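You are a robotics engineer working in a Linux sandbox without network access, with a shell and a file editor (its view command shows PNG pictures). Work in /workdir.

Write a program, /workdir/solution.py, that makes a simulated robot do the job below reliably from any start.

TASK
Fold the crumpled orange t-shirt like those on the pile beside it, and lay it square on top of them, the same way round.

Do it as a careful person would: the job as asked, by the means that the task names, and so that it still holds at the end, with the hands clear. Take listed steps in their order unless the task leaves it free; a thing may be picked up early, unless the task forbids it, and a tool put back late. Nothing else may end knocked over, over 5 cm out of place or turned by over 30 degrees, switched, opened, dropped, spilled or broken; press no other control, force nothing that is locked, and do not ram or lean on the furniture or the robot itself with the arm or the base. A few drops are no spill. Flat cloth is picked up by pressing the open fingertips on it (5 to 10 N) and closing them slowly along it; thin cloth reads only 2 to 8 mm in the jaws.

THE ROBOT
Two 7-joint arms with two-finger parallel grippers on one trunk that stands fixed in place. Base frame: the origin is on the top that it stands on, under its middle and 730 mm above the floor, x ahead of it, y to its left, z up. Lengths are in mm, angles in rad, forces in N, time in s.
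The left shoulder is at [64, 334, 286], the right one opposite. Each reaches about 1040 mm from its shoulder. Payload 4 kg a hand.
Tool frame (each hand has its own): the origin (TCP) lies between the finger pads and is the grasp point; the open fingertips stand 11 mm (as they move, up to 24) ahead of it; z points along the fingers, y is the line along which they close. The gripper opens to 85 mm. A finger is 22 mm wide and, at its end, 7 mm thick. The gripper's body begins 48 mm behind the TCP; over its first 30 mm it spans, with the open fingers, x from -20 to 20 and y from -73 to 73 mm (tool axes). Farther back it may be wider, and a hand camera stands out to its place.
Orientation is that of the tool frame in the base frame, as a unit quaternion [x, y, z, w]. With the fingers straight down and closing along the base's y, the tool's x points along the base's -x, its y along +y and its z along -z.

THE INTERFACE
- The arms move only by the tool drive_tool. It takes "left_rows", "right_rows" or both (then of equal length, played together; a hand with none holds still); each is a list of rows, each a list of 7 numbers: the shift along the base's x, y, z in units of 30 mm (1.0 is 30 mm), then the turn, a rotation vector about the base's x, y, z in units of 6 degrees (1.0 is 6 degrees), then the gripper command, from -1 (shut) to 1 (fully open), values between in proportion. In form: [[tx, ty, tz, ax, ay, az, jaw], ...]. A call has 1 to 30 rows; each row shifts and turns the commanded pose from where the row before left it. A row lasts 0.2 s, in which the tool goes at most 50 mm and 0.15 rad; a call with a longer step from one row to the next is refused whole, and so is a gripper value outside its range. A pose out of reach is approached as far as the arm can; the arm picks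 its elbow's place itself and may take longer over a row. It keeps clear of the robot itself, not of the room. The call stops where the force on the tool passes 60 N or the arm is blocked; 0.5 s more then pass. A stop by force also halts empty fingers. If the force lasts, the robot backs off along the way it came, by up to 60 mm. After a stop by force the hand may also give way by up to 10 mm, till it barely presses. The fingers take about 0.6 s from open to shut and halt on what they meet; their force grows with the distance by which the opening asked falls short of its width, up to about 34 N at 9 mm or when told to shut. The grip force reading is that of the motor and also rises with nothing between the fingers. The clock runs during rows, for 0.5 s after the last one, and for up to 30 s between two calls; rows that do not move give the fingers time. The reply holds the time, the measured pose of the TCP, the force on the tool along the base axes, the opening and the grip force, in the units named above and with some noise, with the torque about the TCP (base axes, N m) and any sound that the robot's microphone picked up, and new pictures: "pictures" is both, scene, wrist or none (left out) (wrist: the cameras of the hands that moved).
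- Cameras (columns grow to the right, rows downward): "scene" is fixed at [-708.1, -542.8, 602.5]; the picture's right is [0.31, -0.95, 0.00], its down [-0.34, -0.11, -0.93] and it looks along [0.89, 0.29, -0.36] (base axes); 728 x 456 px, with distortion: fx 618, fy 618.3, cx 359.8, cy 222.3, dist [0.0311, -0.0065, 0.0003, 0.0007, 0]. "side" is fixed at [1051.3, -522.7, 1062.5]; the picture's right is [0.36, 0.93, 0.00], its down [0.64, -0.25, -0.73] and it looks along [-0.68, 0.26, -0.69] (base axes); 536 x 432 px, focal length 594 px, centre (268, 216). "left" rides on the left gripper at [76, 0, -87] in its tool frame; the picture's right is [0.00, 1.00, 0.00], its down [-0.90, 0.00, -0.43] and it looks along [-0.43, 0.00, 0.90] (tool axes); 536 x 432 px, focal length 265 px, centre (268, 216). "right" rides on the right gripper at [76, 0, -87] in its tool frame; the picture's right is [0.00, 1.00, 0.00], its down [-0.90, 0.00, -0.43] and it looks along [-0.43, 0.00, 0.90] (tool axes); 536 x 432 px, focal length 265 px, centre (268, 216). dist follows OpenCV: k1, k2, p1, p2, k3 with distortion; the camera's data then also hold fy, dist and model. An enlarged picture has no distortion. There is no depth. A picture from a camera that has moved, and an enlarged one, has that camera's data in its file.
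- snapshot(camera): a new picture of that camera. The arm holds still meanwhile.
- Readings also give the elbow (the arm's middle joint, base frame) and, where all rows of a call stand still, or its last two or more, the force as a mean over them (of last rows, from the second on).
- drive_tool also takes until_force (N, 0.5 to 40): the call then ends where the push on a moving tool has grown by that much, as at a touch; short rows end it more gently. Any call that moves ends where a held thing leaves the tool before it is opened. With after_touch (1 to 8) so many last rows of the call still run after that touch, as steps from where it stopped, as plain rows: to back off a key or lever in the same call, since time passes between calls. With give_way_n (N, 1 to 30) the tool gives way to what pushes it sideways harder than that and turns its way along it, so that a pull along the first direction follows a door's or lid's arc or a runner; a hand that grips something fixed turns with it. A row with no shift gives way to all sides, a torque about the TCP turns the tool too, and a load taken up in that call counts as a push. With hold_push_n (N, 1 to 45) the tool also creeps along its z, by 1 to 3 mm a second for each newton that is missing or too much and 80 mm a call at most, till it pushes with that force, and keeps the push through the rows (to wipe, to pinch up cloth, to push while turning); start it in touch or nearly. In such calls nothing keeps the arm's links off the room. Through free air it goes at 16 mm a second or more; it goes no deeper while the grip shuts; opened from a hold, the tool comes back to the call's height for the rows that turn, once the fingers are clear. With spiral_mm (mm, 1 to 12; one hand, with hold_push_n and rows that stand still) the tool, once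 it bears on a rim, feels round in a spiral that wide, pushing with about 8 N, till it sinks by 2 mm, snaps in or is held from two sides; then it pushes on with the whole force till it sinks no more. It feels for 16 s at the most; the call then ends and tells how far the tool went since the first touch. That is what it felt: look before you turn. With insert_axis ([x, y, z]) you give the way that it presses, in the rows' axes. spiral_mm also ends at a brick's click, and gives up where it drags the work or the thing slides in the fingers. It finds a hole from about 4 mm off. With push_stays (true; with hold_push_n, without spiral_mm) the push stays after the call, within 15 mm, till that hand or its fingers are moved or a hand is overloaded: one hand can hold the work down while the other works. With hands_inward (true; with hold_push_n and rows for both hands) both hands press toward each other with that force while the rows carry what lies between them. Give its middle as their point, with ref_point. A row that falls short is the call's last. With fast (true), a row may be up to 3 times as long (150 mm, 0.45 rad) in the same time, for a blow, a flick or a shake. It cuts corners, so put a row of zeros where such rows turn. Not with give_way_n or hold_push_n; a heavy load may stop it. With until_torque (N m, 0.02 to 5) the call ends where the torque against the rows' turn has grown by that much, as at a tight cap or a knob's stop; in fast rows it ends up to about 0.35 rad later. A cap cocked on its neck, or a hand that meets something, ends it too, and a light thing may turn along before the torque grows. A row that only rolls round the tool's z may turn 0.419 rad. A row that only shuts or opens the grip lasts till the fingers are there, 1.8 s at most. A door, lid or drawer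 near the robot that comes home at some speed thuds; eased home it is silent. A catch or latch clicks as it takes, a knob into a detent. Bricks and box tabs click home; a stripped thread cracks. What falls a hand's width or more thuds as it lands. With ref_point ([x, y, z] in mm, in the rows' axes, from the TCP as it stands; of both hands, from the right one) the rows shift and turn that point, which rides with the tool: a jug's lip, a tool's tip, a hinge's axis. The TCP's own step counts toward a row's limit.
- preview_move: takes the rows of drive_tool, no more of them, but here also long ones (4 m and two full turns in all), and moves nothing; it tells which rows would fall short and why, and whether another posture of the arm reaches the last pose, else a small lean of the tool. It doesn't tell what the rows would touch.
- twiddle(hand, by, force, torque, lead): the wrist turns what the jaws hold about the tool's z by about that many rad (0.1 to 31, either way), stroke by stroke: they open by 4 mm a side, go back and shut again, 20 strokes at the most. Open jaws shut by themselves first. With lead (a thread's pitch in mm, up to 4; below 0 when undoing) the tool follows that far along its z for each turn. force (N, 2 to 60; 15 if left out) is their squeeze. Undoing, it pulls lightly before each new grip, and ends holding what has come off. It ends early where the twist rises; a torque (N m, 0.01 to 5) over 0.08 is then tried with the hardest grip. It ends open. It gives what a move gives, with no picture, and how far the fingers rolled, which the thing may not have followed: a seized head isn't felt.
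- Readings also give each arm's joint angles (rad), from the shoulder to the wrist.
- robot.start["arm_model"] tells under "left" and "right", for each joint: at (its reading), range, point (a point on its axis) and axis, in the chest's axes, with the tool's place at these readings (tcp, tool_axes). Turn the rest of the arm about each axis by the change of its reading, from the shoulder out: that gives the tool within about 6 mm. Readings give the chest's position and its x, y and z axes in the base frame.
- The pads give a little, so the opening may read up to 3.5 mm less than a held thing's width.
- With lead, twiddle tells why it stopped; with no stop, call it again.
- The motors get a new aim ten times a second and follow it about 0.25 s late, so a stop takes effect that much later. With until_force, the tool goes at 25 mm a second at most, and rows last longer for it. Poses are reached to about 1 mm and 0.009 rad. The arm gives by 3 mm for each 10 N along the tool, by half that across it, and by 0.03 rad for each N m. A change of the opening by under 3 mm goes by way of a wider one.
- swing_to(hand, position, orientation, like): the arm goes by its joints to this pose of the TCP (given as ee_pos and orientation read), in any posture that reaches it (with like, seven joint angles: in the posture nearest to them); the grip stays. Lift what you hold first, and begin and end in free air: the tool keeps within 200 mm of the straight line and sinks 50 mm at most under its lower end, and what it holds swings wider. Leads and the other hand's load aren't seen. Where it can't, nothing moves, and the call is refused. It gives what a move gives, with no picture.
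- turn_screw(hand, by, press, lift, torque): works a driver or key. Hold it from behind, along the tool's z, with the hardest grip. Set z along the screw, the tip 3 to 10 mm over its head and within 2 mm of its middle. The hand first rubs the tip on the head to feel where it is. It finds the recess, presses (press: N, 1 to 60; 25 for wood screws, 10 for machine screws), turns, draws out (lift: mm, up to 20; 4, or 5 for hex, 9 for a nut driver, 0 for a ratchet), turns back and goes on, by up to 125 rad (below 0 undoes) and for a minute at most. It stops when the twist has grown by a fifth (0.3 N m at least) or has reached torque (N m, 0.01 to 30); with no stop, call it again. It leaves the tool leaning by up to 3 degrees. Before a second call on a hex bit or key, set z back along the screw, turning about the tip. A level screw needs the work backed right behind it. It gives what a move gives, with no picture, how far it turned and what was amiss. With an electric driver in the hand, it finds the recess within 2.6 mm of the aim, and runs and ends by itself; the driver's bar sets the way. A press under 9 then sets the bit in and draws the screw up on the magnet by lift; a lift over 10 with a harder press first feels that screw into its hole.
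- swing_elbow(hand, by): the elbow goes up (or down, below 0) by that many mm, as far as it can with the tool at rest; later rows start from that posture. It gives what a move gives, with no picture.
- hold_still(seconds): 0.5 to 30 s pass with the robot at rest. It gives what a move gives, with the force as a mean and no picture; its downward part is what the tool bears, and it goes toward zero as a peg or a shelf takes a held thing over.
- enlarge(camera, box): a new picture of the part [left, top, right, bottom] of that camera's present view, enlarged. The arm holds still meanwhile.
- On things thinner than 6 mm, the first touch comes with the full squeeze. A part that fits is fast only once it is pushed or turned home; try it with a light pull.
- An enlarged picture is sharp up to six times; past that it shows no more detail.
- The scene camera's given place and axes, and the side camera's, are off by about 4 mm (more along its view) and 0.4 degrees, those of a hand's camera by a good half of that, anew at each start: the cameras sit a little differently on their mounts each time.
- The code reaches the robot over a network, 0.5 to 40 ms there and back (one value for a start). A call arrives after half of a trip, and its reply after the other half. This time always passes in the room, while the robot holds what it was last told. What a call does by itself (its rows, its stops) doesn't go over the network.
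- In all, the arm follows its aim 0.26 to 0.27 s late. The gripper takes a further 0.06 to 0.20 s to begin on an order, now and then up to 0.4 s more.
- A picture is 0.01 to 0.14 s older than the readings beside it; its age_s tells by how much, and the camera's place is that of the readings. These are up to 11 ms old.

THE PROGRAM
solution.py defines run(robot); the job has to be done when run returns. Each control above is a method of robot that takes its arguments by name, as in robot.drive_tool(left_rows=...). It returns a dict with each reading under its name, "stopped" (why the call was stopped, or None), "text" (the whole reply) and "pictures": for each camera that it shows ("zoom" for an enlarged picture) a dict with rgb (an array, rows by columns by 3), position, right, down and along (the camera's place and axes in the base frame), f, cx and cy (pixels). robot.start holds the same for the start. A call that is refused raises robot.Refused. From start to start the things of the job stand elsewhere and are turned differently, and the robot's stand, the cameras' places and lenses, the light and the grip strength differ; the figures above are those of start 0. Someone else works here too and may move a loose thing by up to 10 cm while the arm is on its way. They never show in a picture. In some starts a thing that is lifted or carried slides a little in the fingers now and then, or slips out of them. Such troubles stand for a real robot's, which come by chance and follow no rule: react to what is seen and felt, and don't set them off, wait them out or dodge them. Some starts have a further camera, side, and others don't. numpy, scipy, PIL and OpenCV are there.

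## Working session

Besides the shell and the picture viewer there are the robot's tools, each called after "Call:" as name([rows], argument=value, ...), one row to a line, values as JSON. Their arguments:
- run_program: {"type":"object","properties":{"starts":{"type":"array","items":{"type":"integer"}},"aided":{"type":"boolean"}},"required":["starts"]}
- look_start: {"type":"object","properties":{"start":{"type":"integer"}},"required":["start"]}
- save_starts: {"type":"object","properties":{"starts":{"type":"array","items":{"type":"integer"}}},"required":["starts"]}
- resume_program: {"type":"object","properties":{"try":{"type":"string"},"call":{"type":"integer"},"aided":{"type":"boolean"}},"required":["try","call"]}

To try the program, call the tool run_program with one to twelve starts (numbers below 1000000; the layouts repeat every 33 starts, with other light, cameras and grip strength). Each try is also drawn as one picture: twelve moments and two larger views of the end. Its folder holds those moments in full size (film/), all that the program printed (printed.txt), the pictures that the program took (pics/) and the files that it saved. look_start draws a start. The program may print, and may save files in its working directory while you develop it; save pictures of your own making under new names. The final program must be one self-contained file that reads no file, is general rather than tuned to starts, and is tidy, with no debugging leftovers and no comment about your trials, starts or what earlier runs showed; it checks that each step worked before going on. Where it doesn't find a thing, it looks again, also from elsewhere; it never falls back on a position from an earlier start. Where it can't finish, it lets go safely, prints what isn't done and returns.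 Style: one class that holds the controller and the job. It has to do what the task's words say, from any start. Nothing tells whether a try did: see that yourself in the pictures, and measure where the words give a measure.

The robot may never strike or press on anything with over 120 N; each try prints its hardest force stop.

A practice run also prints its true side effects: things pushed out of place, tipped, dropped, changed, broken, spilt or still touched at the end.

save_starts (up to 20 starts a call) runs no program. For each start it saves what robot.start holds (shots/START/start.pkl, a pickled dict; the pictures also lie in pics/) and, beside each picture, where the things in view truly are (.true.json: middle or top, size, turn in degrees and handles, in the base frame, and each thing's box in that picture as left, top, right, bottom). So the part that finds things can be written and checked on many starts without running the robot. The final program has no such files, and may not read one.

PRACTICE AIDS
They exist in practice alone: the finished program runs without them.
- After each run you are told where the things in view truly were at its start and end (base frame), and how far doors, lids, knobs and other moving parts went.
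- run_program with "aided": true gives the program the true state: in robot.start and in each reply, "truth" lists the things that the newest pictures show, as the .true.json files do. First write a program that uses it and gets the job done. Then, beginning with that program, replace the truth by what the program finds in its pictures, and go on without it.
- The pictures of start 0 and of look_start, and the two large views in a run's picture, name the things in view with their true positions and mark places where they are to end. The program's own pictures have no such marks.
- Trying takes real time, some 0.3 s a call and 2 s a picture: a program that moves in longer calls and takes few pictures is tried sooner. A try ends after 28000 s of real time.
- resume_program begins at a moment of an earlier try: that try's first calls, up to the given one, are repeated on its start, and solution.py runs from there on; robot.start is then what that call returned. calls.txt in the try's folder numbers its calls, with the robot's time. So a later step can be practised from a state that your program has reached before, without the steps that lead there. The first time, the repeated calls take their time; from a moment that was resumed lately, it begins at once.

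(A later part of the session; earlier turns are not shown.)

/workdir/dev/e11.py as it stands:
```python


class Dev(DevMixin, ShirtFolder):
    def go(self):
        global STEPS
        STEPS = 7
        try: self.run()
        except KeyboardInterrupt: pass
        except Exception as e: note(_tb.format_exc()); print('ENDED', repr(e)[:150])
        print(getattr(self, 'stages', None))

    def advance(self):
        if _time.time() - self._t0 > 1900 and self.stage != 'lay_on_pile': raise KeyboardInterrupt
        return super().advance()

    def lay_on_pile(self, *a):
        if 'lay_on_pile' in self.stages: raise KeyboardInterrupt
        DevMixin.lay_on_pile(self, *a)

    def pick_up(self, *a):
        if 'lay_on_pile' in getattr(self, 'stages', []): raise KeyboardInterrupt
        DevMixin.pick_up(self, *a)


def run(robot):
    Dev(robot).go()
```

View /workdir/dev/o.png

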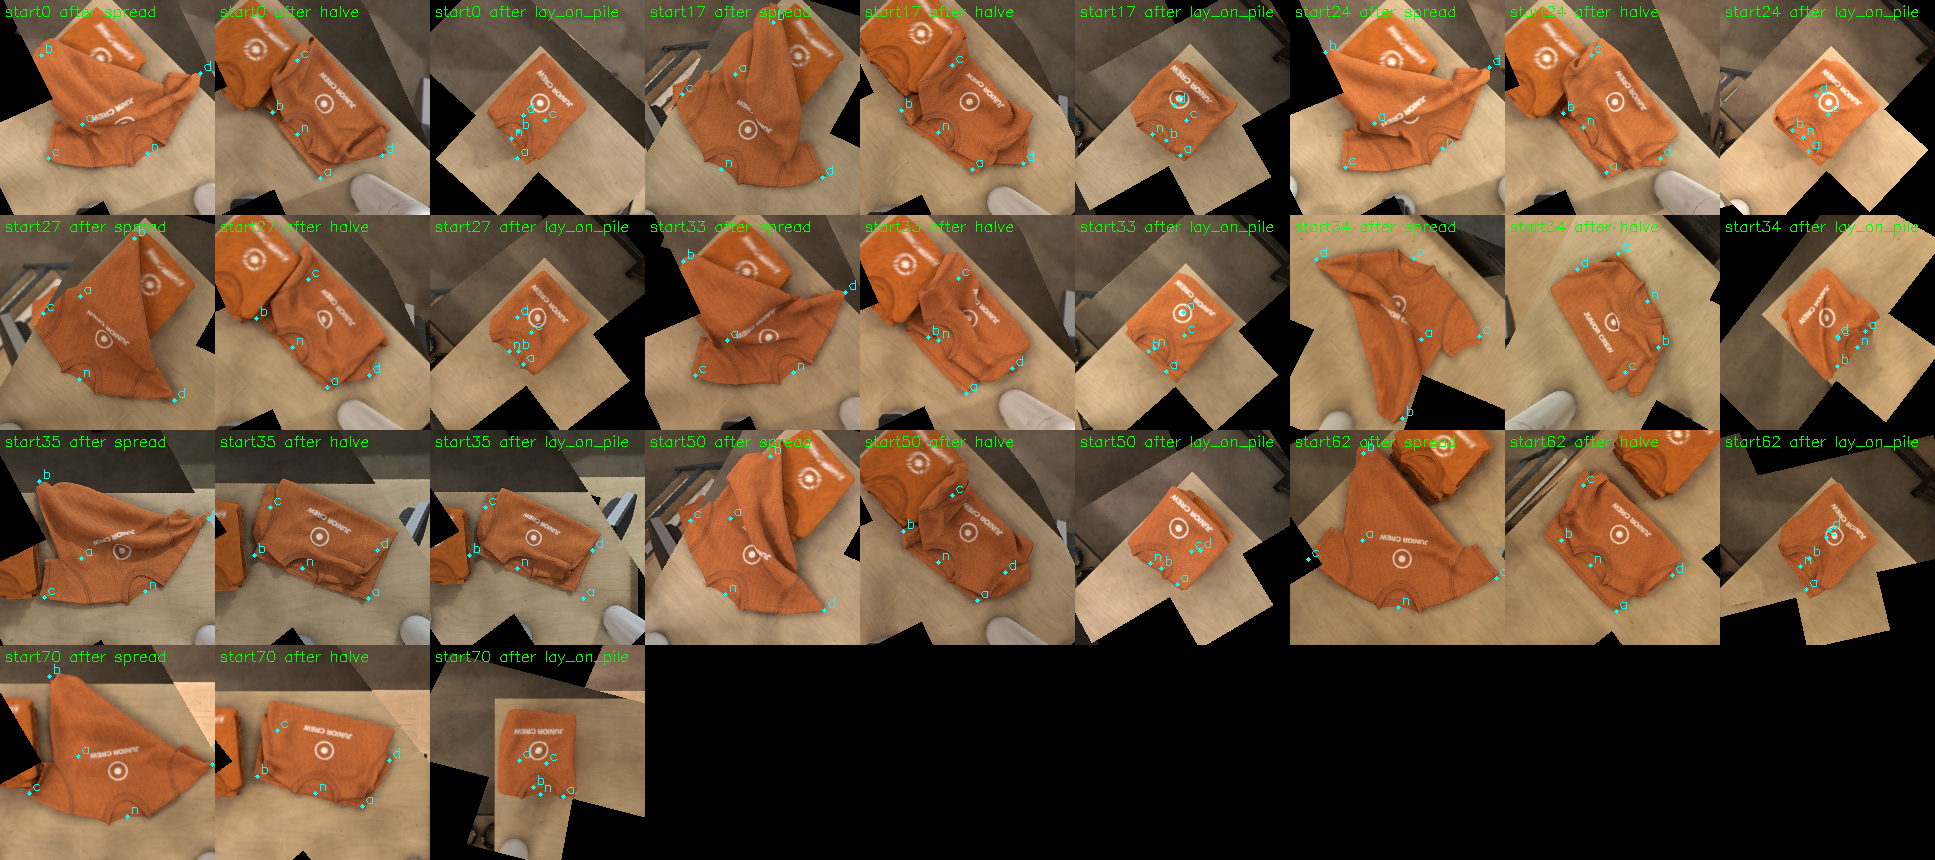

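```bash
cd /workdir; wc -l src/*.py dev/e11.py; cat mk.sh; cat src/a_geom.py
```

```text
  303 src/a_geom.py
  217 src/b_sight.py
  135 src/c_motion.py
  465 src/d_job.py
  111 src/dev_log.py
   26 dev/e11.py
 1257 total
#!/bin/sh
# mk.sh eN [starts...]: the starts get variants 0, 1, ... in this order
cd /workdir; e=$1; shift
cat src/a_geom.py src/b_sight.py src/c_motion.py src/d_job.py src/dev_log.py dev/$e.py > solution.py
python3 - "$@" <<'PY'
import sys,pickle
keys=[[*map(float,(s:=pickle.load(open(f'shots/{n}/start.pkl','rb')))['left_ee_pos']),*map(float,s['right_ee_pos'])] for n in sys.argv[1:]]
t=open('solution.py').read(); open('solution.py','w').write(t.replace('@KEYS@',repr(keys)))
PY
"""Spread a crumpled t-shirt, fold it like those on the pile and lay it on top of them."""
import contextlib
import itertools

import cv2
import numpy as np
from scipy import ndimage, optimize
from scipy.spatial.transform import Rotation

# A hand's pose is [x, y, z, yaw, lean x, lean y]: with no lean the fingers point down, the tool's x
# (the camera's side) points along yaw, and the lean tips the fingers that many rad toward x and y.
HANDS = ("left", "right")
ORDERS, SIDES = (HANDS, HANDS[::-1]), (1, -1)
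OTHER = {"left": "right", "right": "left"}
SHOULDER = {"left": np.array([60.0, 330.0, 286.0]), "right": np.array([60.0, -330.0, 286.0])}
UPPER_ARM, FOREARM, HAND_LENGTH = 421.0, 314.0, 310.0
PINCH_HEIGHT, RELEASE_HEIGHT, TEST_LIFT, CAMERA_PITCH = 21.0, 33.0, 55.0, 0.445
UP, TWIST = np.eye(6)[2:4]
# The fixed parts of the robot as capsules (end, end, radius): mast, head, mast plate, arm columns.
TRUNK = [((0, 0, 90), (-160, 0, 800), 24), ((-120, -70, 850), (-120, 70, 850), 75), ((-80, 0, 60), (50, 0, 60), 50),
         ((60, 330, 0), (60, 330, 280), 60), ((60, -330, 0), (60, -330, 280), 60)]
ARM_RADII = np.array([50, 55, 45, 45, 50, 48, 48, 45, 36, 36, 28, 22], float)
NUDGE = np.array([1, 1, 1, 1 / 150, 1 / 250, 1 / 250])
# The way of two hands that carry the cloth has so many steps to its site, and so many in each leg there.
TRANSIT, LEG = 24, 10


def wrap(angle):
    return (angle + np.pi) % (2 * np.pi) - np.pi


def heading(angle):
    return np.stack([np.cos(angle), np.sin(angle)], -1)


def bearing(vector):
    return np.arctan2(vector[..., 1], vector[..., 0])


def length(vector):
    return np.sqrt((vector * vector).sum(-1))


def blend(a, b, share):
    """Points between a and b, one row for each share."""
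    return np.asarray(a, float) + np.multiply.outer(share, np.asarray(b, float) - a)


def placed(points, frame):
    """Points (across, along) of a frame [x, y, angle], whose 'along' points toward its angle."""
    points, frame = np.asarray(points, float), np.asarray(frame, float)[..., None, :]
    return frame[..., :2] + points[..., :1] * heading(frame[..., 2] - np.pi / 2) + points[..., 1:] * heading(frame[..., 2])


def local(points, frame):
    """The inverse of placed, for one frame."""
    return (np.asarray(points, float) - frame[:2]) @ heading(frame[2] - np.array([np.pi / 2, 0])).T


def lack(margin, wanted):
    """A cost that grows with what the margins lack."""
    return (np.maximum(wanted - margin, 0) ** 2 + 10 * np.maximum(wanted - 30 - margin, 0) ** 2).sum(-1)


def tool_axes(pose):
    yaw, lx, ly = pose[..., 3], pose[..., 4], pose[..., 5]
    lean = np.hypot(lx, ly)
    sine, versine = np.sinc(lean / np.pi), -0.5 * np.sinc(lean / (2 * np.pi)) ** 2
    share = np.cos(yaw) * lx + np.sin(yaw) * ly
    x = np.stack([np.cos(yaw) + share * versine * lx, np.sin(yaw) + share * versine * ly, share * sine], -1)
    z = np.stack([lx * sine, ly * sine, -np.cos(lean)], -1)
    return x, np.cross(z, x), z


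def rotation(pose):
    return Rotation.from_matrix(np.stack(tool_axes(pose), -1))


def azimuth(hand, point):
    """The direction of a point from the arm's column; the cut lies on the arm's outer rear side."""
    side = np.sign(SHOULDER[hand][1])
    return wrap(bearing(point[..., :2] - SHOULDER[hand][:2]) + 0.6 * side) - 0.6 * side


def elbow_angles(out, up):
    """For a wrist so far out and up from the shoulder: its distance and the two links' elevations."""
    span = np.hypot(out, up)
    d = np.clip(span, 120.0, UPPER_ARM + FOREARM - 0.1)
    rise = np.arctan2(up, out)
    upper = rise + np.arccos((UPPER_ARM ** 2 + d * d - FOREARM ** 2) / (2 * UPPER_ARM * d))
    fore = rise - np.arccos((FOREARM ** 2 + d * d - UPPER_ARM ** 2) / (2 * FOREARM * d))
    return span, upper, fore


def lean_table():
    """The least outward lean with which the hand reaches each (radius, height), on a 20 mm grid."""
    radius, height, lean = np.meshgrid(np.arange(0, 1100, 20.0), np.arange(0, 1000, 20.0),
                                       np.linspace(-0.7, 1.7, 97), indexing="ij")
    out = radius - HAND_LENGTH * np.sin(lean)
    span, upper, fore = elbow_angles(out, height + HAND_LENGTH * np.cos(lean) - SHOULDER["left"][2])
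    slack = np.minimum.reduce([690 - span, span - 280, 300 * (1.86 - np.abs(fore + np.pi / 2 - lean)), out - 90, 100 * (1.75 - upper)])
    best = np.argmax(np.minimum(slack, 0) - np.abs(lean), -1)
    return ndimage.gaussian_filter(lean[0, 0][best], 0.8, mode="nearest")


LEAN_TABLE = lean_table()


def reach_lean(hand, point):
    radius = length(point[..., :2] - SHOULDER[hand][:2])
    lean = ndimage.map_coordinates(LEAN_TABLE, [radius.ravel() / 20, point[..., 2].ravel() / 20], order=1, mode="nearest")
    return lean.reshape(radius.shape)[..., None] * heading(azimuth(hand, point))


def posed(hand, xy, z, yaw=None):
    """The pose at a place that leans no more than it has to; without a yaw the camera faces outward."""
    xy = np.asarray(xy, float)
    point = np.concatenate([xy, np.broadcast_to(z, xy.shape[:-1])[..., None]], -1)
    yaw = azimuth(hand, point) if yaw is None else np.broadcast_to(yaw, xy.shape[:-1])
    return np.concatenate([point, np.asarray(yaw)[..., None], reach_lean(hand, point)], -1)


def facing(hand, xy, yaw, limit=np.pi / 2):
    """A yaw, or its opposite where it would twist the wrist beyond the limit."""
    outward = azimuth(hand, np.asarray(xy, float))
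    twist = wrap(yaw - outward)
    return outward + twist - np.pi * np.sign(twist) * (np.abs(twist) > limit)


def grip_yaw(hand, xy, yaw, later, turn):
    """A yaw or its opposite, whichever suits the wrist both here and, after a turn, at a later place."""
    middle = (azimuth(hand, xy) + azimuth(hand, later) - turn) / 2
    return middle + wrap(2 * (yaw - middle)) / 2


def pinch_pose(hand, xy, yaw, top=0.0, partner=None):
    """The pose with both fingertips pressed on a level surface, so the hand may lean only along its yaw.

    It gives way to a partner whose wrist leans toward it.
    """
    pose = posed(hand, xy, top + PINCH_HEIGHT, yaw)
    ahead = heading(pose[..., 3])
    share = (pose[..., 4:] * ahead).sum(-1)
    lean = length(pose[..., 4:]) ** 2 * share / (share ** 2 + 1e-3)
    if partner is not None:
        apart = heading(bearing(pose - partner))
        lean += np.minimum((partner[..., 4:] * apart).sum(-1) + 0.05, 0) * (apart * ahead).sum(-1)
    lean = np.clip(lean, -0.5, 0.5)[..., None]
    rise = PINCH_HEIGHT * (np.cos(lean) - 1) + 9 * np.abs(np.sin(lean))
    return np.concatenate([pose[..., :2] - 10 * lean * ahead, pose[..., 2:3] + rise, pose[..., 3:4], lean * ahead], -1)


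def pinch_poses(aims, top=0.0):
    """The same for one hand or both, each with its place and its yaw."""
    alone = {hand: pinch_pose(hand, *aim, top) for hand, aim in aims.items()}
    return {hand: pinch_pose(hand, *aim, top, alone.get(OTHER[hand])) for hand, aim in aims.items()}


def arm_shape(hand, pose):
    """The centres of the spheres that cover the arm, elbow up, and the slack in its joints (about mm)."""
    x, y, z = tool_axes(pose)
    tcp, shoulder = pose[..., :3], SHOULDER[hand]
    wrist = tcp - HAND_LENGTH * z
    out, turn = length(wrist[..., :2] - shoulder[:2]), azimuth(hand, wrist)
    span, upper, _ = elbow_angles(out, wrist[..., 2] - shoulder[2])
    elbow = shoulder + UPPER_ARM * np.concatenate([np.cos(upper)[..., None] * heading(turn), np.sin(upper)[..., None]], -1)
    fore = wrist - elbow
    bend = np.arccos(np.clip((fore * z).sum(-1) / length(fore), -1, 1))
    slack = [728 - span, np.minimum(1.5 * (span - 248), 130 * (2.08 - upper)), 300 * (2.02 - bend), out - 45,
             300 * (3.15 - np.abs(turn)), 150 * (2.95 - np.abs(pose[..., 3] - turn))]
    centres = [(shoulder + 2 * elbow) / 3, elbow, elbow + fore / 3, wrist - fore / 3, wrist, tcp - 225 * z, tcp - 145 * z,
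               tcp - 160 * z + 55 * x, tcp - 75 * z + 30 * y, tcp - 75 * z - 30 * y, tcp - 87 * z + 76 * x, tcp - 10 * z]
    return np.stack(centres, -2), np.stack(slack, -1)


def trunk_distance(points):
    nearest = np.inf
    for a, b, radius in TRUNK:
        offset, axis = points - a, np.subtract(b, a, dtype=float)
        along = np.clip(offset @ axis / (axis @ axis), 0, 1)
        nearest = np.minimum(nearest, length(offset - along[..., None] * axis) - radius)
    return nearest


def joined(parts):
    shape = np.broadcast_shapes(*(part.shape[:-1] for part in parts))
    return np.concatenate([np.broadcast_to(part, shape + part.shape[-1:]) for part in parts], -1)


def margins(poses):
    """How far (mm) one arm or both are from each joint limit, from the trunk and from each other."""
    found, spheres = [], []
    for hand, pose in poses.items():
        centres, slack = arm_shape(hand, pose)
        found += [slack, trunk_distance(centres) - ARM_RADII]
        spheres.append(centres)
    if len(spheres) == 2:
        found.append((length(spheres[0][..., None, :] - spheres[1][..., None, :, :]) - ARM_RADII).min(-1) - ARM_RADII)
    return joined(found)


def clearance(poses):
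    return margins(poses).min(-1)


def led(hand, points, start, end, share):
    """A path through the points whose yaw and lean pass from those of start to those of end."""
    lean = reach_lean(hand, points)
    lean += blend(start[4:] - reach_lean(hand, start[:3]), end[4:] - reach_lean(hand, end[:3]), share)
    return np.column_stack([points, blend(start[3], end[3], share), lean])


def swung(hand, start, end):
    """A first guess at a way: round the arm's column, and drawn in where it has to pass the mast."""
    base, ends, share = SHOULDER[hand][:2], np.array([start, end]), np.linspace(0, 1, 31)
    first, last = azimuth(hand, ends)
    turn, radius, z = blend(first, last, share), blend(*length(ends[:, :2] - base), share), blend(start[2], end[2], share)
    mast = -2.0 * np.sign(base[1])
    if (first - mast) * (last - mast) < 0:
        middle = np.clip((mast - first) / (last - first), 0.35, 0.65)
        turn = np.interp(share, [0, middle, 1], [first, mast, last])
        pull = np.interp(share, [0, middle - 0.12, middle + 0.12, 1], [0, 1, 1, 0])
        radius += pull * (185 - radius)
        z += pull * (np.clip(z, 330, 590) - z)
    way = led(hand, np.column_stack([base + radius[:, None] * heading(turn), z]), start, end, share)
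    way[:, 3] = turn + blend(start[3] - first, end[3] - last, share)
    return way


def eased(ways, modes, harm, orders):
    """Bend the hands' ways by smooth waves of these orders, in each of the modes, so that they come to least harm."""
    lines = np.array(list(ways.values()))
    waves = np.sin(np.pi * np.outer(orders, np.linspace(0, 1, lines.shape[1]))) / np.maximum(orders, 1)[:, None]
    stiffness, nudges = np.tile(1 + 0.1 * orders ** 2, len(modes)), np.concatenate([0 * modes[:1], modes])

    def bent(bends):
        return lines + ((bends.reshape(len(modes), -1) @ waves)[:, None, :, None] * modes).sum(0)

    def cost(bends):
        harms = 10 * harm(dict(zip(ways, np.moveaxis(bent(bends) + nudges, 1, 0))))
        return harms[0].sum() + stiffness @ bends ** 2, ((harms[1:] - harms[0]) @ waves.T).ravel() + 2 * stiffness * bends

    best = optimize.minimize(cost, 0 * stiffness, jac=True, method="L-BFGS-B", options={"maxfun": 45, "ftol": 2e-3})
    return dict(zip(ways, bent(best.x)))


def cleared(starts, ways, slack, floor=0.0):
    """The ways, bent so as to gain slack and, between their ends, to keep above floor; and their least margin."""
    def harm(tried):
        total = lack(slack({**starts, **tried}), 30)
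        for hand, way in ways.items():
            climb = np.linspace(0, 2500, len(way))
            lowest = np.minimum(floor, np.minimum(way[0, 2] + climb, way[-1, 2] + climb[::-1]))
            total += 2 * np.maximum(lowest - tried[hand][..., 2], 0) ** 2
        return total

    ways = eased(ways, np.eye(6 * len(ways)).reshape(-1, len(ways), 1, 6) * NUDGE, harm, np.arange(1, 8))
    return ways, clearance({**starts, **ways}).min()


def handier(point):
    return min(HANDS, key=lambda hand: abs(length(point - SHOULDER[hand][:2]) - 480))


def vantage(hand, target, z=385.0, ahead=130.0):
    """A pose from which the hand's camera looks down on a place, so far ahead of the picture's middle."""
    turn, far, height = azimuth(hand, target), length(target - SHOULDER[hand][:2]), z + 110
    radius = np.clip(far - ahead - 30, 195 + 0.41 * far, 680)
    return outlook(hand, turn, radius, CAMERA_PITCH + np.arctan2(far - radius - 45, height) - np.arctan2(ahead, height), z)


def outlook(hand, turn, radius, lean, z):
    """A pose so far from the arm's column, from which its camera looks out along turn."""
    return np.array([*SHOULDER[hand][:2] + radius * heading(turn), z, turn, *lean * heading(turn)])


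def bar_keys(frame, holds, steps, sag):
    """Keys [x, y, z, angle, span, tilt] for a bar between two holds, from steps (to its right, up, tilt to its left)."""
    first, second = placed(holds, frame)
    angle = bearing(second - first)
    return [[*(first + second) / 2 + aside * heading(angle - np.pi / 2), z, angle, length(second - first) - sag, tilt]
            for aside, z, tilt in steps]


def bar_ways(starts, transit, keys, turns=None):
    """The ways of two hands that carry a bar through the keys of the transit and then the others.

    Each hand keeps its turn to the bar, or takes the one given on the way to the first key.
    """
    first, second = starts.values()
    keys = np.array([[*(first + second)[:3] / 2, bearing(second - first), length((second - first)[:2]), 0], *transit, *keys])
    keys[:, 3] = np.unwrap(keys[::-1, 3])[::-1]
    marks = np.interp(np.arange(TRANSIT + 1 + LEG * (len(keys) - len(transit) - 1)),
                      [0, TRANSIT, TRANSIT + 10 * LEG], [0, len(transit), len(transit) + 10])
    bar = np.column_stack([np.interp(marks, np.arange(len(keys)), part) for part in keys.T])
    share, ways = np.minimum(marks, 1), {}
    for (hand, start), side in zip(starts.items(), (-0.5, 0.5)):
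        points = bar[:, :3] + side * np.column_stack([bar[:, 4:5] * heading(bar[:, 3]), (1 - share) * (second - first)[2]])
        ways[hand] = led(hand, points, start, posed(hand, points[-1, :2], points[-1, 2]), share)
        ways[hand][:, 4:] += bar[:, 5:] * heading(bar[:, 3] + np.pi / 2)
        turn = start[3] - bar[0, 3]
        ways[hand][:, 3] = bar[:, 3] + blend(turn, turns[hand] if turns else turn, share)
    return ways
```

```bash
cd /workdir; cat src/b_sight.py
```

```text
# Places on the flat shirt are (across, along), along toward the collar, from the middle of the folded packet.
PACKET = np.array([107.0, 122.0])
OUTLINE = PACKET * [(1, -1), (1, 1), (-1, 1), (-1, -1), (1, -1)]
WORDS, FOLD = np.array([0.0, -79.0]), -134.0
SHOULDERS = np.array([(225, 20), (150, 69), (56, 114), (28, 102), (0, 98), (-28, 102), (-56, 114), (-150, 69), (-225, 20)], float)
SLEEVE = np.array([(171, -140), (172, -92), (216, -103), (270, -9), (150, 69)], float)
HALVED = np.vstack([[(170, -130), (215, -40)], SHOULDERS[1:-1], [(-215, -40), (-170, -130)]])
# The pairs of holds: a corner of the hem and the far sleeve's tip; both shoulders; both ends of a side's fold.
DIAGONAL_HOLDS = np.array([(140.0, -345.0), (-256.0, -16.0)])
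SHOULDER_HOLDS = np.array([(140.0, 57.0), (-140.0, 57.0)])
SIDE_HOLDS = np.array([(106.0, -108.0), (106.0, 75.0)])
# The steps of a pair of hands that lays the cloth down: so far to the right of where its holds are to end,
# so high, and with the fingers tilted so far to the left. Going to and fro folds the hanging end under.
DIAGONAL_STEPS = np.array([(372, 400, 0), (65, 98, 0)], float)
HALVING_STEPS = np.array([(140, 452, 0), (-40, 385, 0), (-202, 191, 0), (-10, 85, 0), (-10, 33, 0)], float)
SIDE_STEPS = np.array([(-50, 410, 0), (-243, 199, 0), (-130, 122, 0.6), (-65, 50, 0.6), (-5, 36, 0.6)])
TRAIL_START, TRAIL_END, TRAIL_TWIST = (0.0, 0.0, 615.0), (0.0, 370.0, 310.0), 2.35
CELL, TURNS = 2.5, np.arange(-np.pi, np.pi, 0.13)


def side_holds(side, holds=SIDE_HOLDS):
    return holds[::side] * (side, 1)


def moments(hands, holds, steps, turn=0.0):
    """For each step, each hand's place in the shirt's frame (across, along, z), its turn and its tilt."""
    angle = bearing(holds[1] - holds[0])
    left = heading(angle + np.pi / 2)
    return [{hand: (*hold - aside * left, z, angle - np.pi / 2 + turn + flip, tilt * left)
             for hand, hold, flip in zip(hands, holds, (np.pi, 0))} for aside, z, tilt in steps]


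def grid(centre, reach, cell=CELL):
    steps = np.arange(-reach, reach + cell / 2, cell)
    return np.stack(np.meshgrid(centre[0] + steps, centre[1] + steps, indexing="ij"), -1)


def sample(field, cells, points):
    """The values of a field over a grid at any points; zero outside the grid."""
    index = (points - cells[0, 0]) / (cells[1, 0, 0] - cells[0, 0, 0])
    return ndimage.map_coordinates(np.asarray(field, np.float32), np.moveaxis(index, -1, 0), order=1)


def project(picture, points):
    """The pixels at which a picture shows these points; far off for points behind the camera."""
    seen = (points - np.asarray(picture["position"])) @ np.array([picture["right"], picture["down"], picture["along"]]).T
    pixels = seen[..., :2] / np.maximum(seen[..., 2:], 1e-3) * picture["f"] + [picture["cx"], picture["cy"]]
    return np.clip(pixels, -1e4, 1e4).astype(np.float32)


def overhead(picture, image, cells, z):
    """An image of a picture's size, drawn on a level grid at height z."""
    return cv2.remap(image, project(picture, np.dstack([cells, np.full(cells.shape[:2], z)])), None, cv2.INTER_LINEAR)


def tints(picture):
    """For each pixel: log red over green, log green over blue, and log green."""
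    logs = np.log(cv2.GaussianBlur(np.asarray(picture["rgb"], np.float32), (0, 0), 0.7) + 2)
    return np.dstack([logs[..., 0] - logs[..., 1], logs[..., 1] - logs[..., 2], logs[..., 1]])


def materials(picture):
    """For each pixel, whether it shows orange cloth, bare wood, or something pale like the print."""
    red, yellow, light = np.moveaxis(tints(picture), -1, 0)
    orange = (red > 0.42) & (yellow > 0.3) & (light > 3.0)
    wood = (red <= 0.42) & (red + yellow > 0.26) & (light > 3.9)
    return np.dstack([orange, wood, (red < 0.36) & (light > 4.5)]).astype(np.float32)


def hidden(picture, centres, radii):
    """The pixels that these spheres cover."""
    mask = np.zeros(picture["rgb"].shape[:2], np.uint8)
    for centre, radius in zip(centres, radii):
        sight = centre - picture["position"]
        if sight @ picture["along"] > radius:
            rim = np.linalg.svd(sight[None])[2][1:]
            ring = centre + radius * heading(np.linspace(0, 2 * np.pi, 14)) @ rim
            cv2.fillConvexPoly(mask, project(picture, ring).astype(np.int32), 1)
    return mask > 0


def biggest(mask):
    labels, count = ndimage.label(mask)
    return labels == 1 + np.argmax(np.bincount(labels.ravel(), minlength=2)[1:]) if count else mask


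def rim_points(line, spacing=8.0):
    """Points along a line that runs anticlockwise round a shape, and the outward normal at each."""
    points, normals = [], []
    for a, b in zip(line, line[1:]):
        count = max(1, round(length(b - a) / spacing))
        points.append(blend(a, b, (np.arange(count) + 0.5) / count))
        normals.append(np.tile(heading(bearing(b - a) - np.pi / 2), (count, 1)))
    return np.vstack(points), np.vstack(normals)


def fit_outline(cells, field, line, angles):
    """The frame in which a line best follows the rim of a field (1 in, -1 out), and how well."""
    points, normals = rim_points(line)
    middle, cell = points.mean(0), cells[1, 0, 0] - cells[0, 0, 0]
    field = np.asarray(field, np.float32)

    def probes(gap):
        return np.vstack([points - gap * normals, points + gap * normals]) - middle

    signs = np.repeat([0.5, -0.5], len(points)) / len(points)
    rough = cv2.GaussianBlur(field, (0, 0), 7 / cell)[::2, ::2]
    half, tries = int(length(probes(11)).max() / cell / 2) + 2, []
    padded = np.pad(rough, half)
    for angle in angles:
        stamp = np.zeros((2 * half + 1, 2 * half + 1), np.float32)
        np.add.at(stamp, tuple(np.round(placed(probes(11), (0, 0, angle)) / cell / 2 + half).astype(int).T), signs)
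        _, score, _, (column, row) = cv2.minMaxLoc(cv2.matchTemplate(padded, stamp, cv2.TM_CCORR))
        tries.append((score, *cells[2 * row, 2 * column], angle))
    fine, pairs = cv2.GaussianBlur(field, (0, 0), 3.5 / cell), probes(7)
    first = np.array(max(tries)[1:])
    best = optimize.minimize(lambda guess: -signs @ sample(fine, cells, placed(pairs, guess)), first,
                             method="Nelder-Mead", options={"initial_simplex": first + np.eye(4, 3) * [5, 5, 0.04], "xatol": 0.01})
    known = sample(np.abs(field), cells, placed(pairs, best.x)).mean()
    return np.array([*placed([-middle], best.x)[0], wrap(best.x[2])]), -best.fun / max(known, 0.75)


def find_print(cells, printed):
    """The shirt's frame by its print, a ring round a dot above a line of words, and how well that shows."""
    radius = length(grid((0, 0), 40))
    rings = ((radius < 11) | (np.abs(radius - 27) < 5)).astype(np.float32)
    rings -= rings.mean()
    match = cv2.filter2D(printed.astype(np.float32), -1, rings) / (rings * rings).sum()
    emblem = cells[match >= 0.9 * match.max()].mean(0)
    words = cells[printed & (np.abs(length(cells - emblem) - 72) < 32)]
    if len(words) < 30:
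        return np.array([*emblem, 0]), 0.0
    along = np.linalg.svd(words - words.mean(0), full_matrices=False)[2][1]
    angle = bearing(along * np.sign(along @ (emblem - words.mean(0))))
    return np.array([*placed([-WORDS], (*words.mean(0), angle))[0], angle]), match.max()


def crossing(eyes, points):
    """Where the lines from the eyes through the points come closest."""
    rays = (points - eyes) / length(points - eyes)[:, None]
    across = np.eye(3) - rays[:, :, None] * rays[:, None]
    return np.linalg.solve(across.sum(0), (across @ eyes[..., None]).sum(0))[:, 0]


def extent(points, across):
    """The least and the greatest 'along' of the points in a narrow band."""
    along = points[np.abs(points[:, 0] - across) < 8, 1]
    return along.min(initial=0), along.max(initial=0)


def is_halved(cells, field, frame):
    """Whether the cloth, in the frame of its print, reaches from a straight fold below the words to the collar."""
    probes = list(itertools.product((-75, 0, 75), (FOLD - 32, FOLD + 32, 67, 157)))
    return (sample(field, cells, placed(probes, frame)) * np.tile((-1, 1, 1, -1), 3)).min() > -0.5


def tip_hold(points, tip, inset):
    """A place just inside a tip of the cloth, and the direction in which that tip points."""
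    outward = bearing(heading(bearing(tip - points.mean(0))) + heading(bearing(tip - points[length(points - tip) < 45].mean(0))))
    return tip - inset * heading(outward), outward


def own_fingers(picture):
    """The pixels in which a hand's camera may show that hand."""
    rows, columns = np.indices(picture["rgb"].shape[:2])
    aside, low = np.abs(columns - picture["cx"]) / picture["f"], (rows - picture["cy"]) / picture["f"]
    return (low > 0.58) | ((low > 0.12) & (aside > 0.33))


def layers(picture, cells, z):
    """Which cells of a level grid at height z show cloth, wood and something pale."""
    return np.moveaxis(overhead(picture, picture["materials"], cells, z) > 0.5, -1, 0)


def cloth_map(pictures, cells, z):
    """The cells with cloth on them, those that are bare, and those with print."""
    orange, wood, pale = np.stack([layers(picture, cells, z) for picture in pictures], 1)
    cloth = ndimage.binary_opening(orange.any(0) & ~wood.any(0))
    holes = ndimage.binary_fill_holes(ndimage.binary_closing(cloth, iterations=2))
    printed = ndimage.binary_erosion(holes, iterations=3) & (pale & ~orange).any(0)
    return holes, wood.any(0) & ~holes, printed


def table_map(pictures, cells, known=False):
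    """The table: the hull of the known cells and of the even, bright wood that reaches out from under the robot."""
    under = (np.abs(cells[..., 0] - 70) < 80) & (np.abs(cells[..., 1]) < 280)
    votes = np.zeros(under.shape)
    for picture in pictures:
        wood, light = layers(picture, cells, 0)[1], overhead(picture, picture["light"], cells, 0)
        sure = wood & (under | ndimage.binary_erosion(votes > 0, iterations=8))
        if sure.sum() > 150:
            bright = light > np.median(light[sure]) - 0.45
            even = ndimage.morphological_gradient(light, 3) < 0.13
            labels = ndimage.label(ndimage.binary_opening(wood & even & bright, iterations=2))[0]
            top = labels == 1 + np.argmax(np.bincount(labels[sure], minlength=2)[1:])
            votes += ndimage.binary_dilation(top, iterations=2) - 1.5 * (wood & ~bright)
    seen = np.argwhere(biggest(ndimage.binary_opening(votes > 0, iterations=2) | under) | known)
    return cv2.fillConvexPoly(np.zeros(under.shape, np.uint8), cv2.convexHull(seen[:, ::-1].astype(np.int32)), 1) > 0


def depth_inside(mask, cell):
    return cell * (ndimage.distance_transform_edt(mask) - ndimage.distance_transform_edt(~mask))


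def covering(polygon, spacing=45.0):
    """Points round a polygon and all over it."""
    inner = grid(polygon.mean(0), 400, spacing).reshape(-1, 2)
    within = [cv2.pointPolygonTest(polygon.astype(np.float32), tuple(point), True) > spacing / 2 for point in inner]
    return np.vstack([polygon, rim_points(np.vstack([polygon, polygon[:1]]), 1.5 * spacing)[0], inner[within]])


def beyond(points, frame, half):
    """How far points lie outside a rectangle."""
    excess = np.abs(local(points, frame)) - half
    return length(np.maximum(excess, 0)) + np.minimum(excess.max(-1), 0)
```

```bash
cd /workdir; cat src/c_motion.py
```

```text
class ShirtFolder:
    """Each step raises a RuntimeError where it does not go as planned; the job then goes on from a new look."""

    def __init__(self, robot):
        self.robot, self.reply = robot, dict(robot.start)
        self.pose, self.jaw, self.rows = {}, {}, {}
        self.take_bearings()
        self.area, self.table = grid((300, 0), 900, 5.0), None
        self.pile, self.pile_top = None, 60.0
        self.shirt, self.corner, self.known, self.halved = None, None, None, None
        self.state, self.lays = "loose", 0
        self.pictures, self.openings, self.halvings = [], {}, {}

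    # ---- moving ----

    def call(self, name, **arguments):
        reply = getattr(self.robot, name)(**arguments)
        self.reply.update(reply)
        return reply

    def measured(self, hand):
        point = np.array(self.reply[hand + "_ee_pos"], float)
        turn = Rotation.from_quat(self.reply[hand + "_orientation"])
        z = turn.apply([0, 0, 1])
        lean = np.arccos(np.clip(-z[2], -1, 1)) * heading(bearing(z))
        x = (Rotation.from_rotvec([-lean[1], lean[0], 0]) * turn).apply([1, 0, 0])
        outward = azimuth(hand, point - HAND_LENGTH * z)
        return np.array([*point, outward + wrap(bearing(x) - outward), *lean])

    def take_bearings(self):
        """Drop the queued rows, and go on from where the hands and the fingers really are."""
        for hand in HANDS:
            width = min(float(self.reply[hand + "_width"]), 85.0)
            self.pose[hand], self.jaw[hand], self.rows[hand] = self.measured(hand), width * (width > 12), []

    def queue(self, ways, pace=48.0, ramp=1):
        """Add rows that follow the ways at up to pace mm a row, easing in and out over ramp rows."""
        turn = 0.14 if pace < 50 else 0.25
        effort = 1e-6
        for hand, way in ways.items():
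            outward = azimuth(hand, way[:, :3] - HAND_LENGTH * tool_axes(way)[2])
            way[1:, 3] = np.clip(way[:, 3], outward - 2.9, outward + 2.9)[1:]
            turns = rotation(way)
            effort = np.maximum.reduce([effort + np.zeros(len(way) - 1), length(np.diff(way[:, :3], axis=0)) / pace,
                                        (turns[1:] * turns[:-1].inv()).magnitude() / turn, np.abs(np.diff(outward)) / 0.25])
        spent = np.concatenate([[0], np.cumsum(effort)])
        for count in itertools.count(1):
            rank = np.arange(1, count + 1)
            speeds = np.minimum(1, np.minimum(rank, rank[::-1]) / (ramp + 1))
            if speeds.sum() >= spent[-1]:
                break
        for mark in np.cumsum(speeds) * spent[-1] / speeds.sum():
            self.step({hand: np.array([np.interp(mark, spent, part) for part in way.T]) for hand, way in ways.items()})

    def step(self, poses=None):
        """Add one row that ends at these poses; the other hands stand still."""
        for hand in HANDS:
            before, after = self.pose[hand], (poses or {}).get(hand, self.pose[hand])
            turn = (rotation(after) * rotation(before).inv()).as_rotvec(degrees=True)
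            self.rows[hand].append([*map(float, (after - before)[:3] / 30), *map(float, turn / 6), self.jaw[hand] / 42.5 - 1])
            self.pose[hand] = after

    def send(self, hands=HANDS, **options):
        """Play these hands' queued rows, and make sure that they got there."""
        rows, self.rows = self.rows, {hand: [] for hand in HANDS}
        count = len(rows["left"])
        for part in np.array_split(np.arange(count), 1 + count // 21) if count else ():
            batch = {hand + "_rows": [rows[hand][index] for index in part] for hand in hands}
            steps = np.concatenate(list(batch.values()))
            fast = length(steps[:, :3]).max() > 1.65 or length(steps[:, 3:6]).max() > 1.42
            reply = self.call("drive_tool", **batch, **(options if part[-1] == count - 1 else {}), **({"fast": True} if fast else {}))
            if reply["stopped"]:
                raise RuntimeError(reply["stopped"])
        if "hold_push_n" in options:
            self.pose.update({hand: self.measured(hand) for hand in hands})
        if max(length(self.measured(hand)[:3] - self.pose[hand][:3]) for hand in HANDS) > 25:
            raise RuntimeError("an arm fell short of its aim")

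    def travel(self, goals, pace=90.0, ramp=1):
        """Queue a way round the robot's own parts; where both hands cannot go at once, they take turns."""
        ends, turns = {**self.pose, **goals}, ORDERS if len(goals) == 2 else ()
        options = [[goals], *([{first: ends[first]}, {second: ends[second]}] for first, second in turns),
                   *([{second: self.aside(second)}, {first: ends[first]}, {second: ends[second]}] for first, second in turns)]
        spare, legs, enough = -np.inf, [], min(0, clearance(self.pose) - 5, clearance(ends) - 5)
        for option in options:
            poses, tried = self.pose, []
            for leg in option:
                ways = {hand: swung(hand, poses[hand], end) for hand, end in leg.items()}
                tried.append(cleared(poses, ways, self.slack, self.pile_top + 70))
                poses = {**poses, **leg}
            spare, legs = max((spare, legs), (min(least for _, least in tried), [ways for ways, _ in tried]), key=lambda plan: plan[0])
            if spare >= enough:
                break
        if spare < min(-20, clearance(self.pose) - 10):
            raise RuntimeError("there is no free way for the arms")
        for ways in legs:
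            self.queue(ways, pace, ramp)

    def shift(self, hands, offset, pace=48.0):
        self.queue({hand: np.array([self.pose[hand], self.pose[hand] + [*offset, 0, 0, 0]]) for hand in hands}, pace, 0)

    def follow(self, hand, points, yaw, pace=48.0, ramp=1):
        """Queue a way along points, on which the hand turns to this yaw."""
        points = np.vstack([self.pose[hand][:3], points])
        points = ndimage.zoom(points, (24 / len(points), 1), order=1)
        way = led(hand, points, self.pose[hand], posed(hand, points[-1, :2], points[-1, 2], yaw), np.linspace(0, 1, len(points)))
        self.queue(cleared(self.pose, {hand: way}, self.slack)[0], pace, ramp)

    def swing(self, hand, pose):
        """Go by the joints to a pose, and arrive with the elbow up; where that is refused, stay."""
        wrist, side = pose[:3] - HAND_LENGTH * tool_axes(pose)[2], -np.sign(SHOULDER[hand][1])
        _, upper, fore = elbow_angles(length(wrist[:2] - SHOULDER[hand][:2]), wrist[2] - SHOULDER[hand][2])
        turn = azimuth(hand, wrist)
        like = [side * turn, np.pi / 2 - upper, 0, upper - fore, 0, fore + np.pi / 2 - length(pose[4:]), side * (pose[3] - turn)]
        with contextlib.suppress(self.robot.Refused):
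            self.call("swing_to", hand=hand, position=pose[:3].tolist(), orientation=rotation(pose).as_quat().tolist(),
                      like=[float(angle) for angle in like])
            self.pose[hand] = self.measured(hand)

    def straighten(self):
        """Bring elbows that have wandered back up, since the ways are planned for that posture."""
        for hand in HANDS:
            pose = self.pose[hand]
            if self.jaw[hand] and pose[2] > 250 and abs(self.reply[hand + "_joint angles"][2]) > 0.7:
                self.swing(hand, pose)
            if length(arm_shape(hand, pose)[0][1] - self.reply[hand + "_elbow"]) > 100:
                with contextlib.suppress(self.robot.Refused):
                    self.call("swing_elbow", hand=hand, by=300)

    @staticmethod
    def aside(hand):
        return outlook(hand, 0.25 * np.sign(SHOULDER[hand][1]), 450.0, 0.3, 520.0)
```

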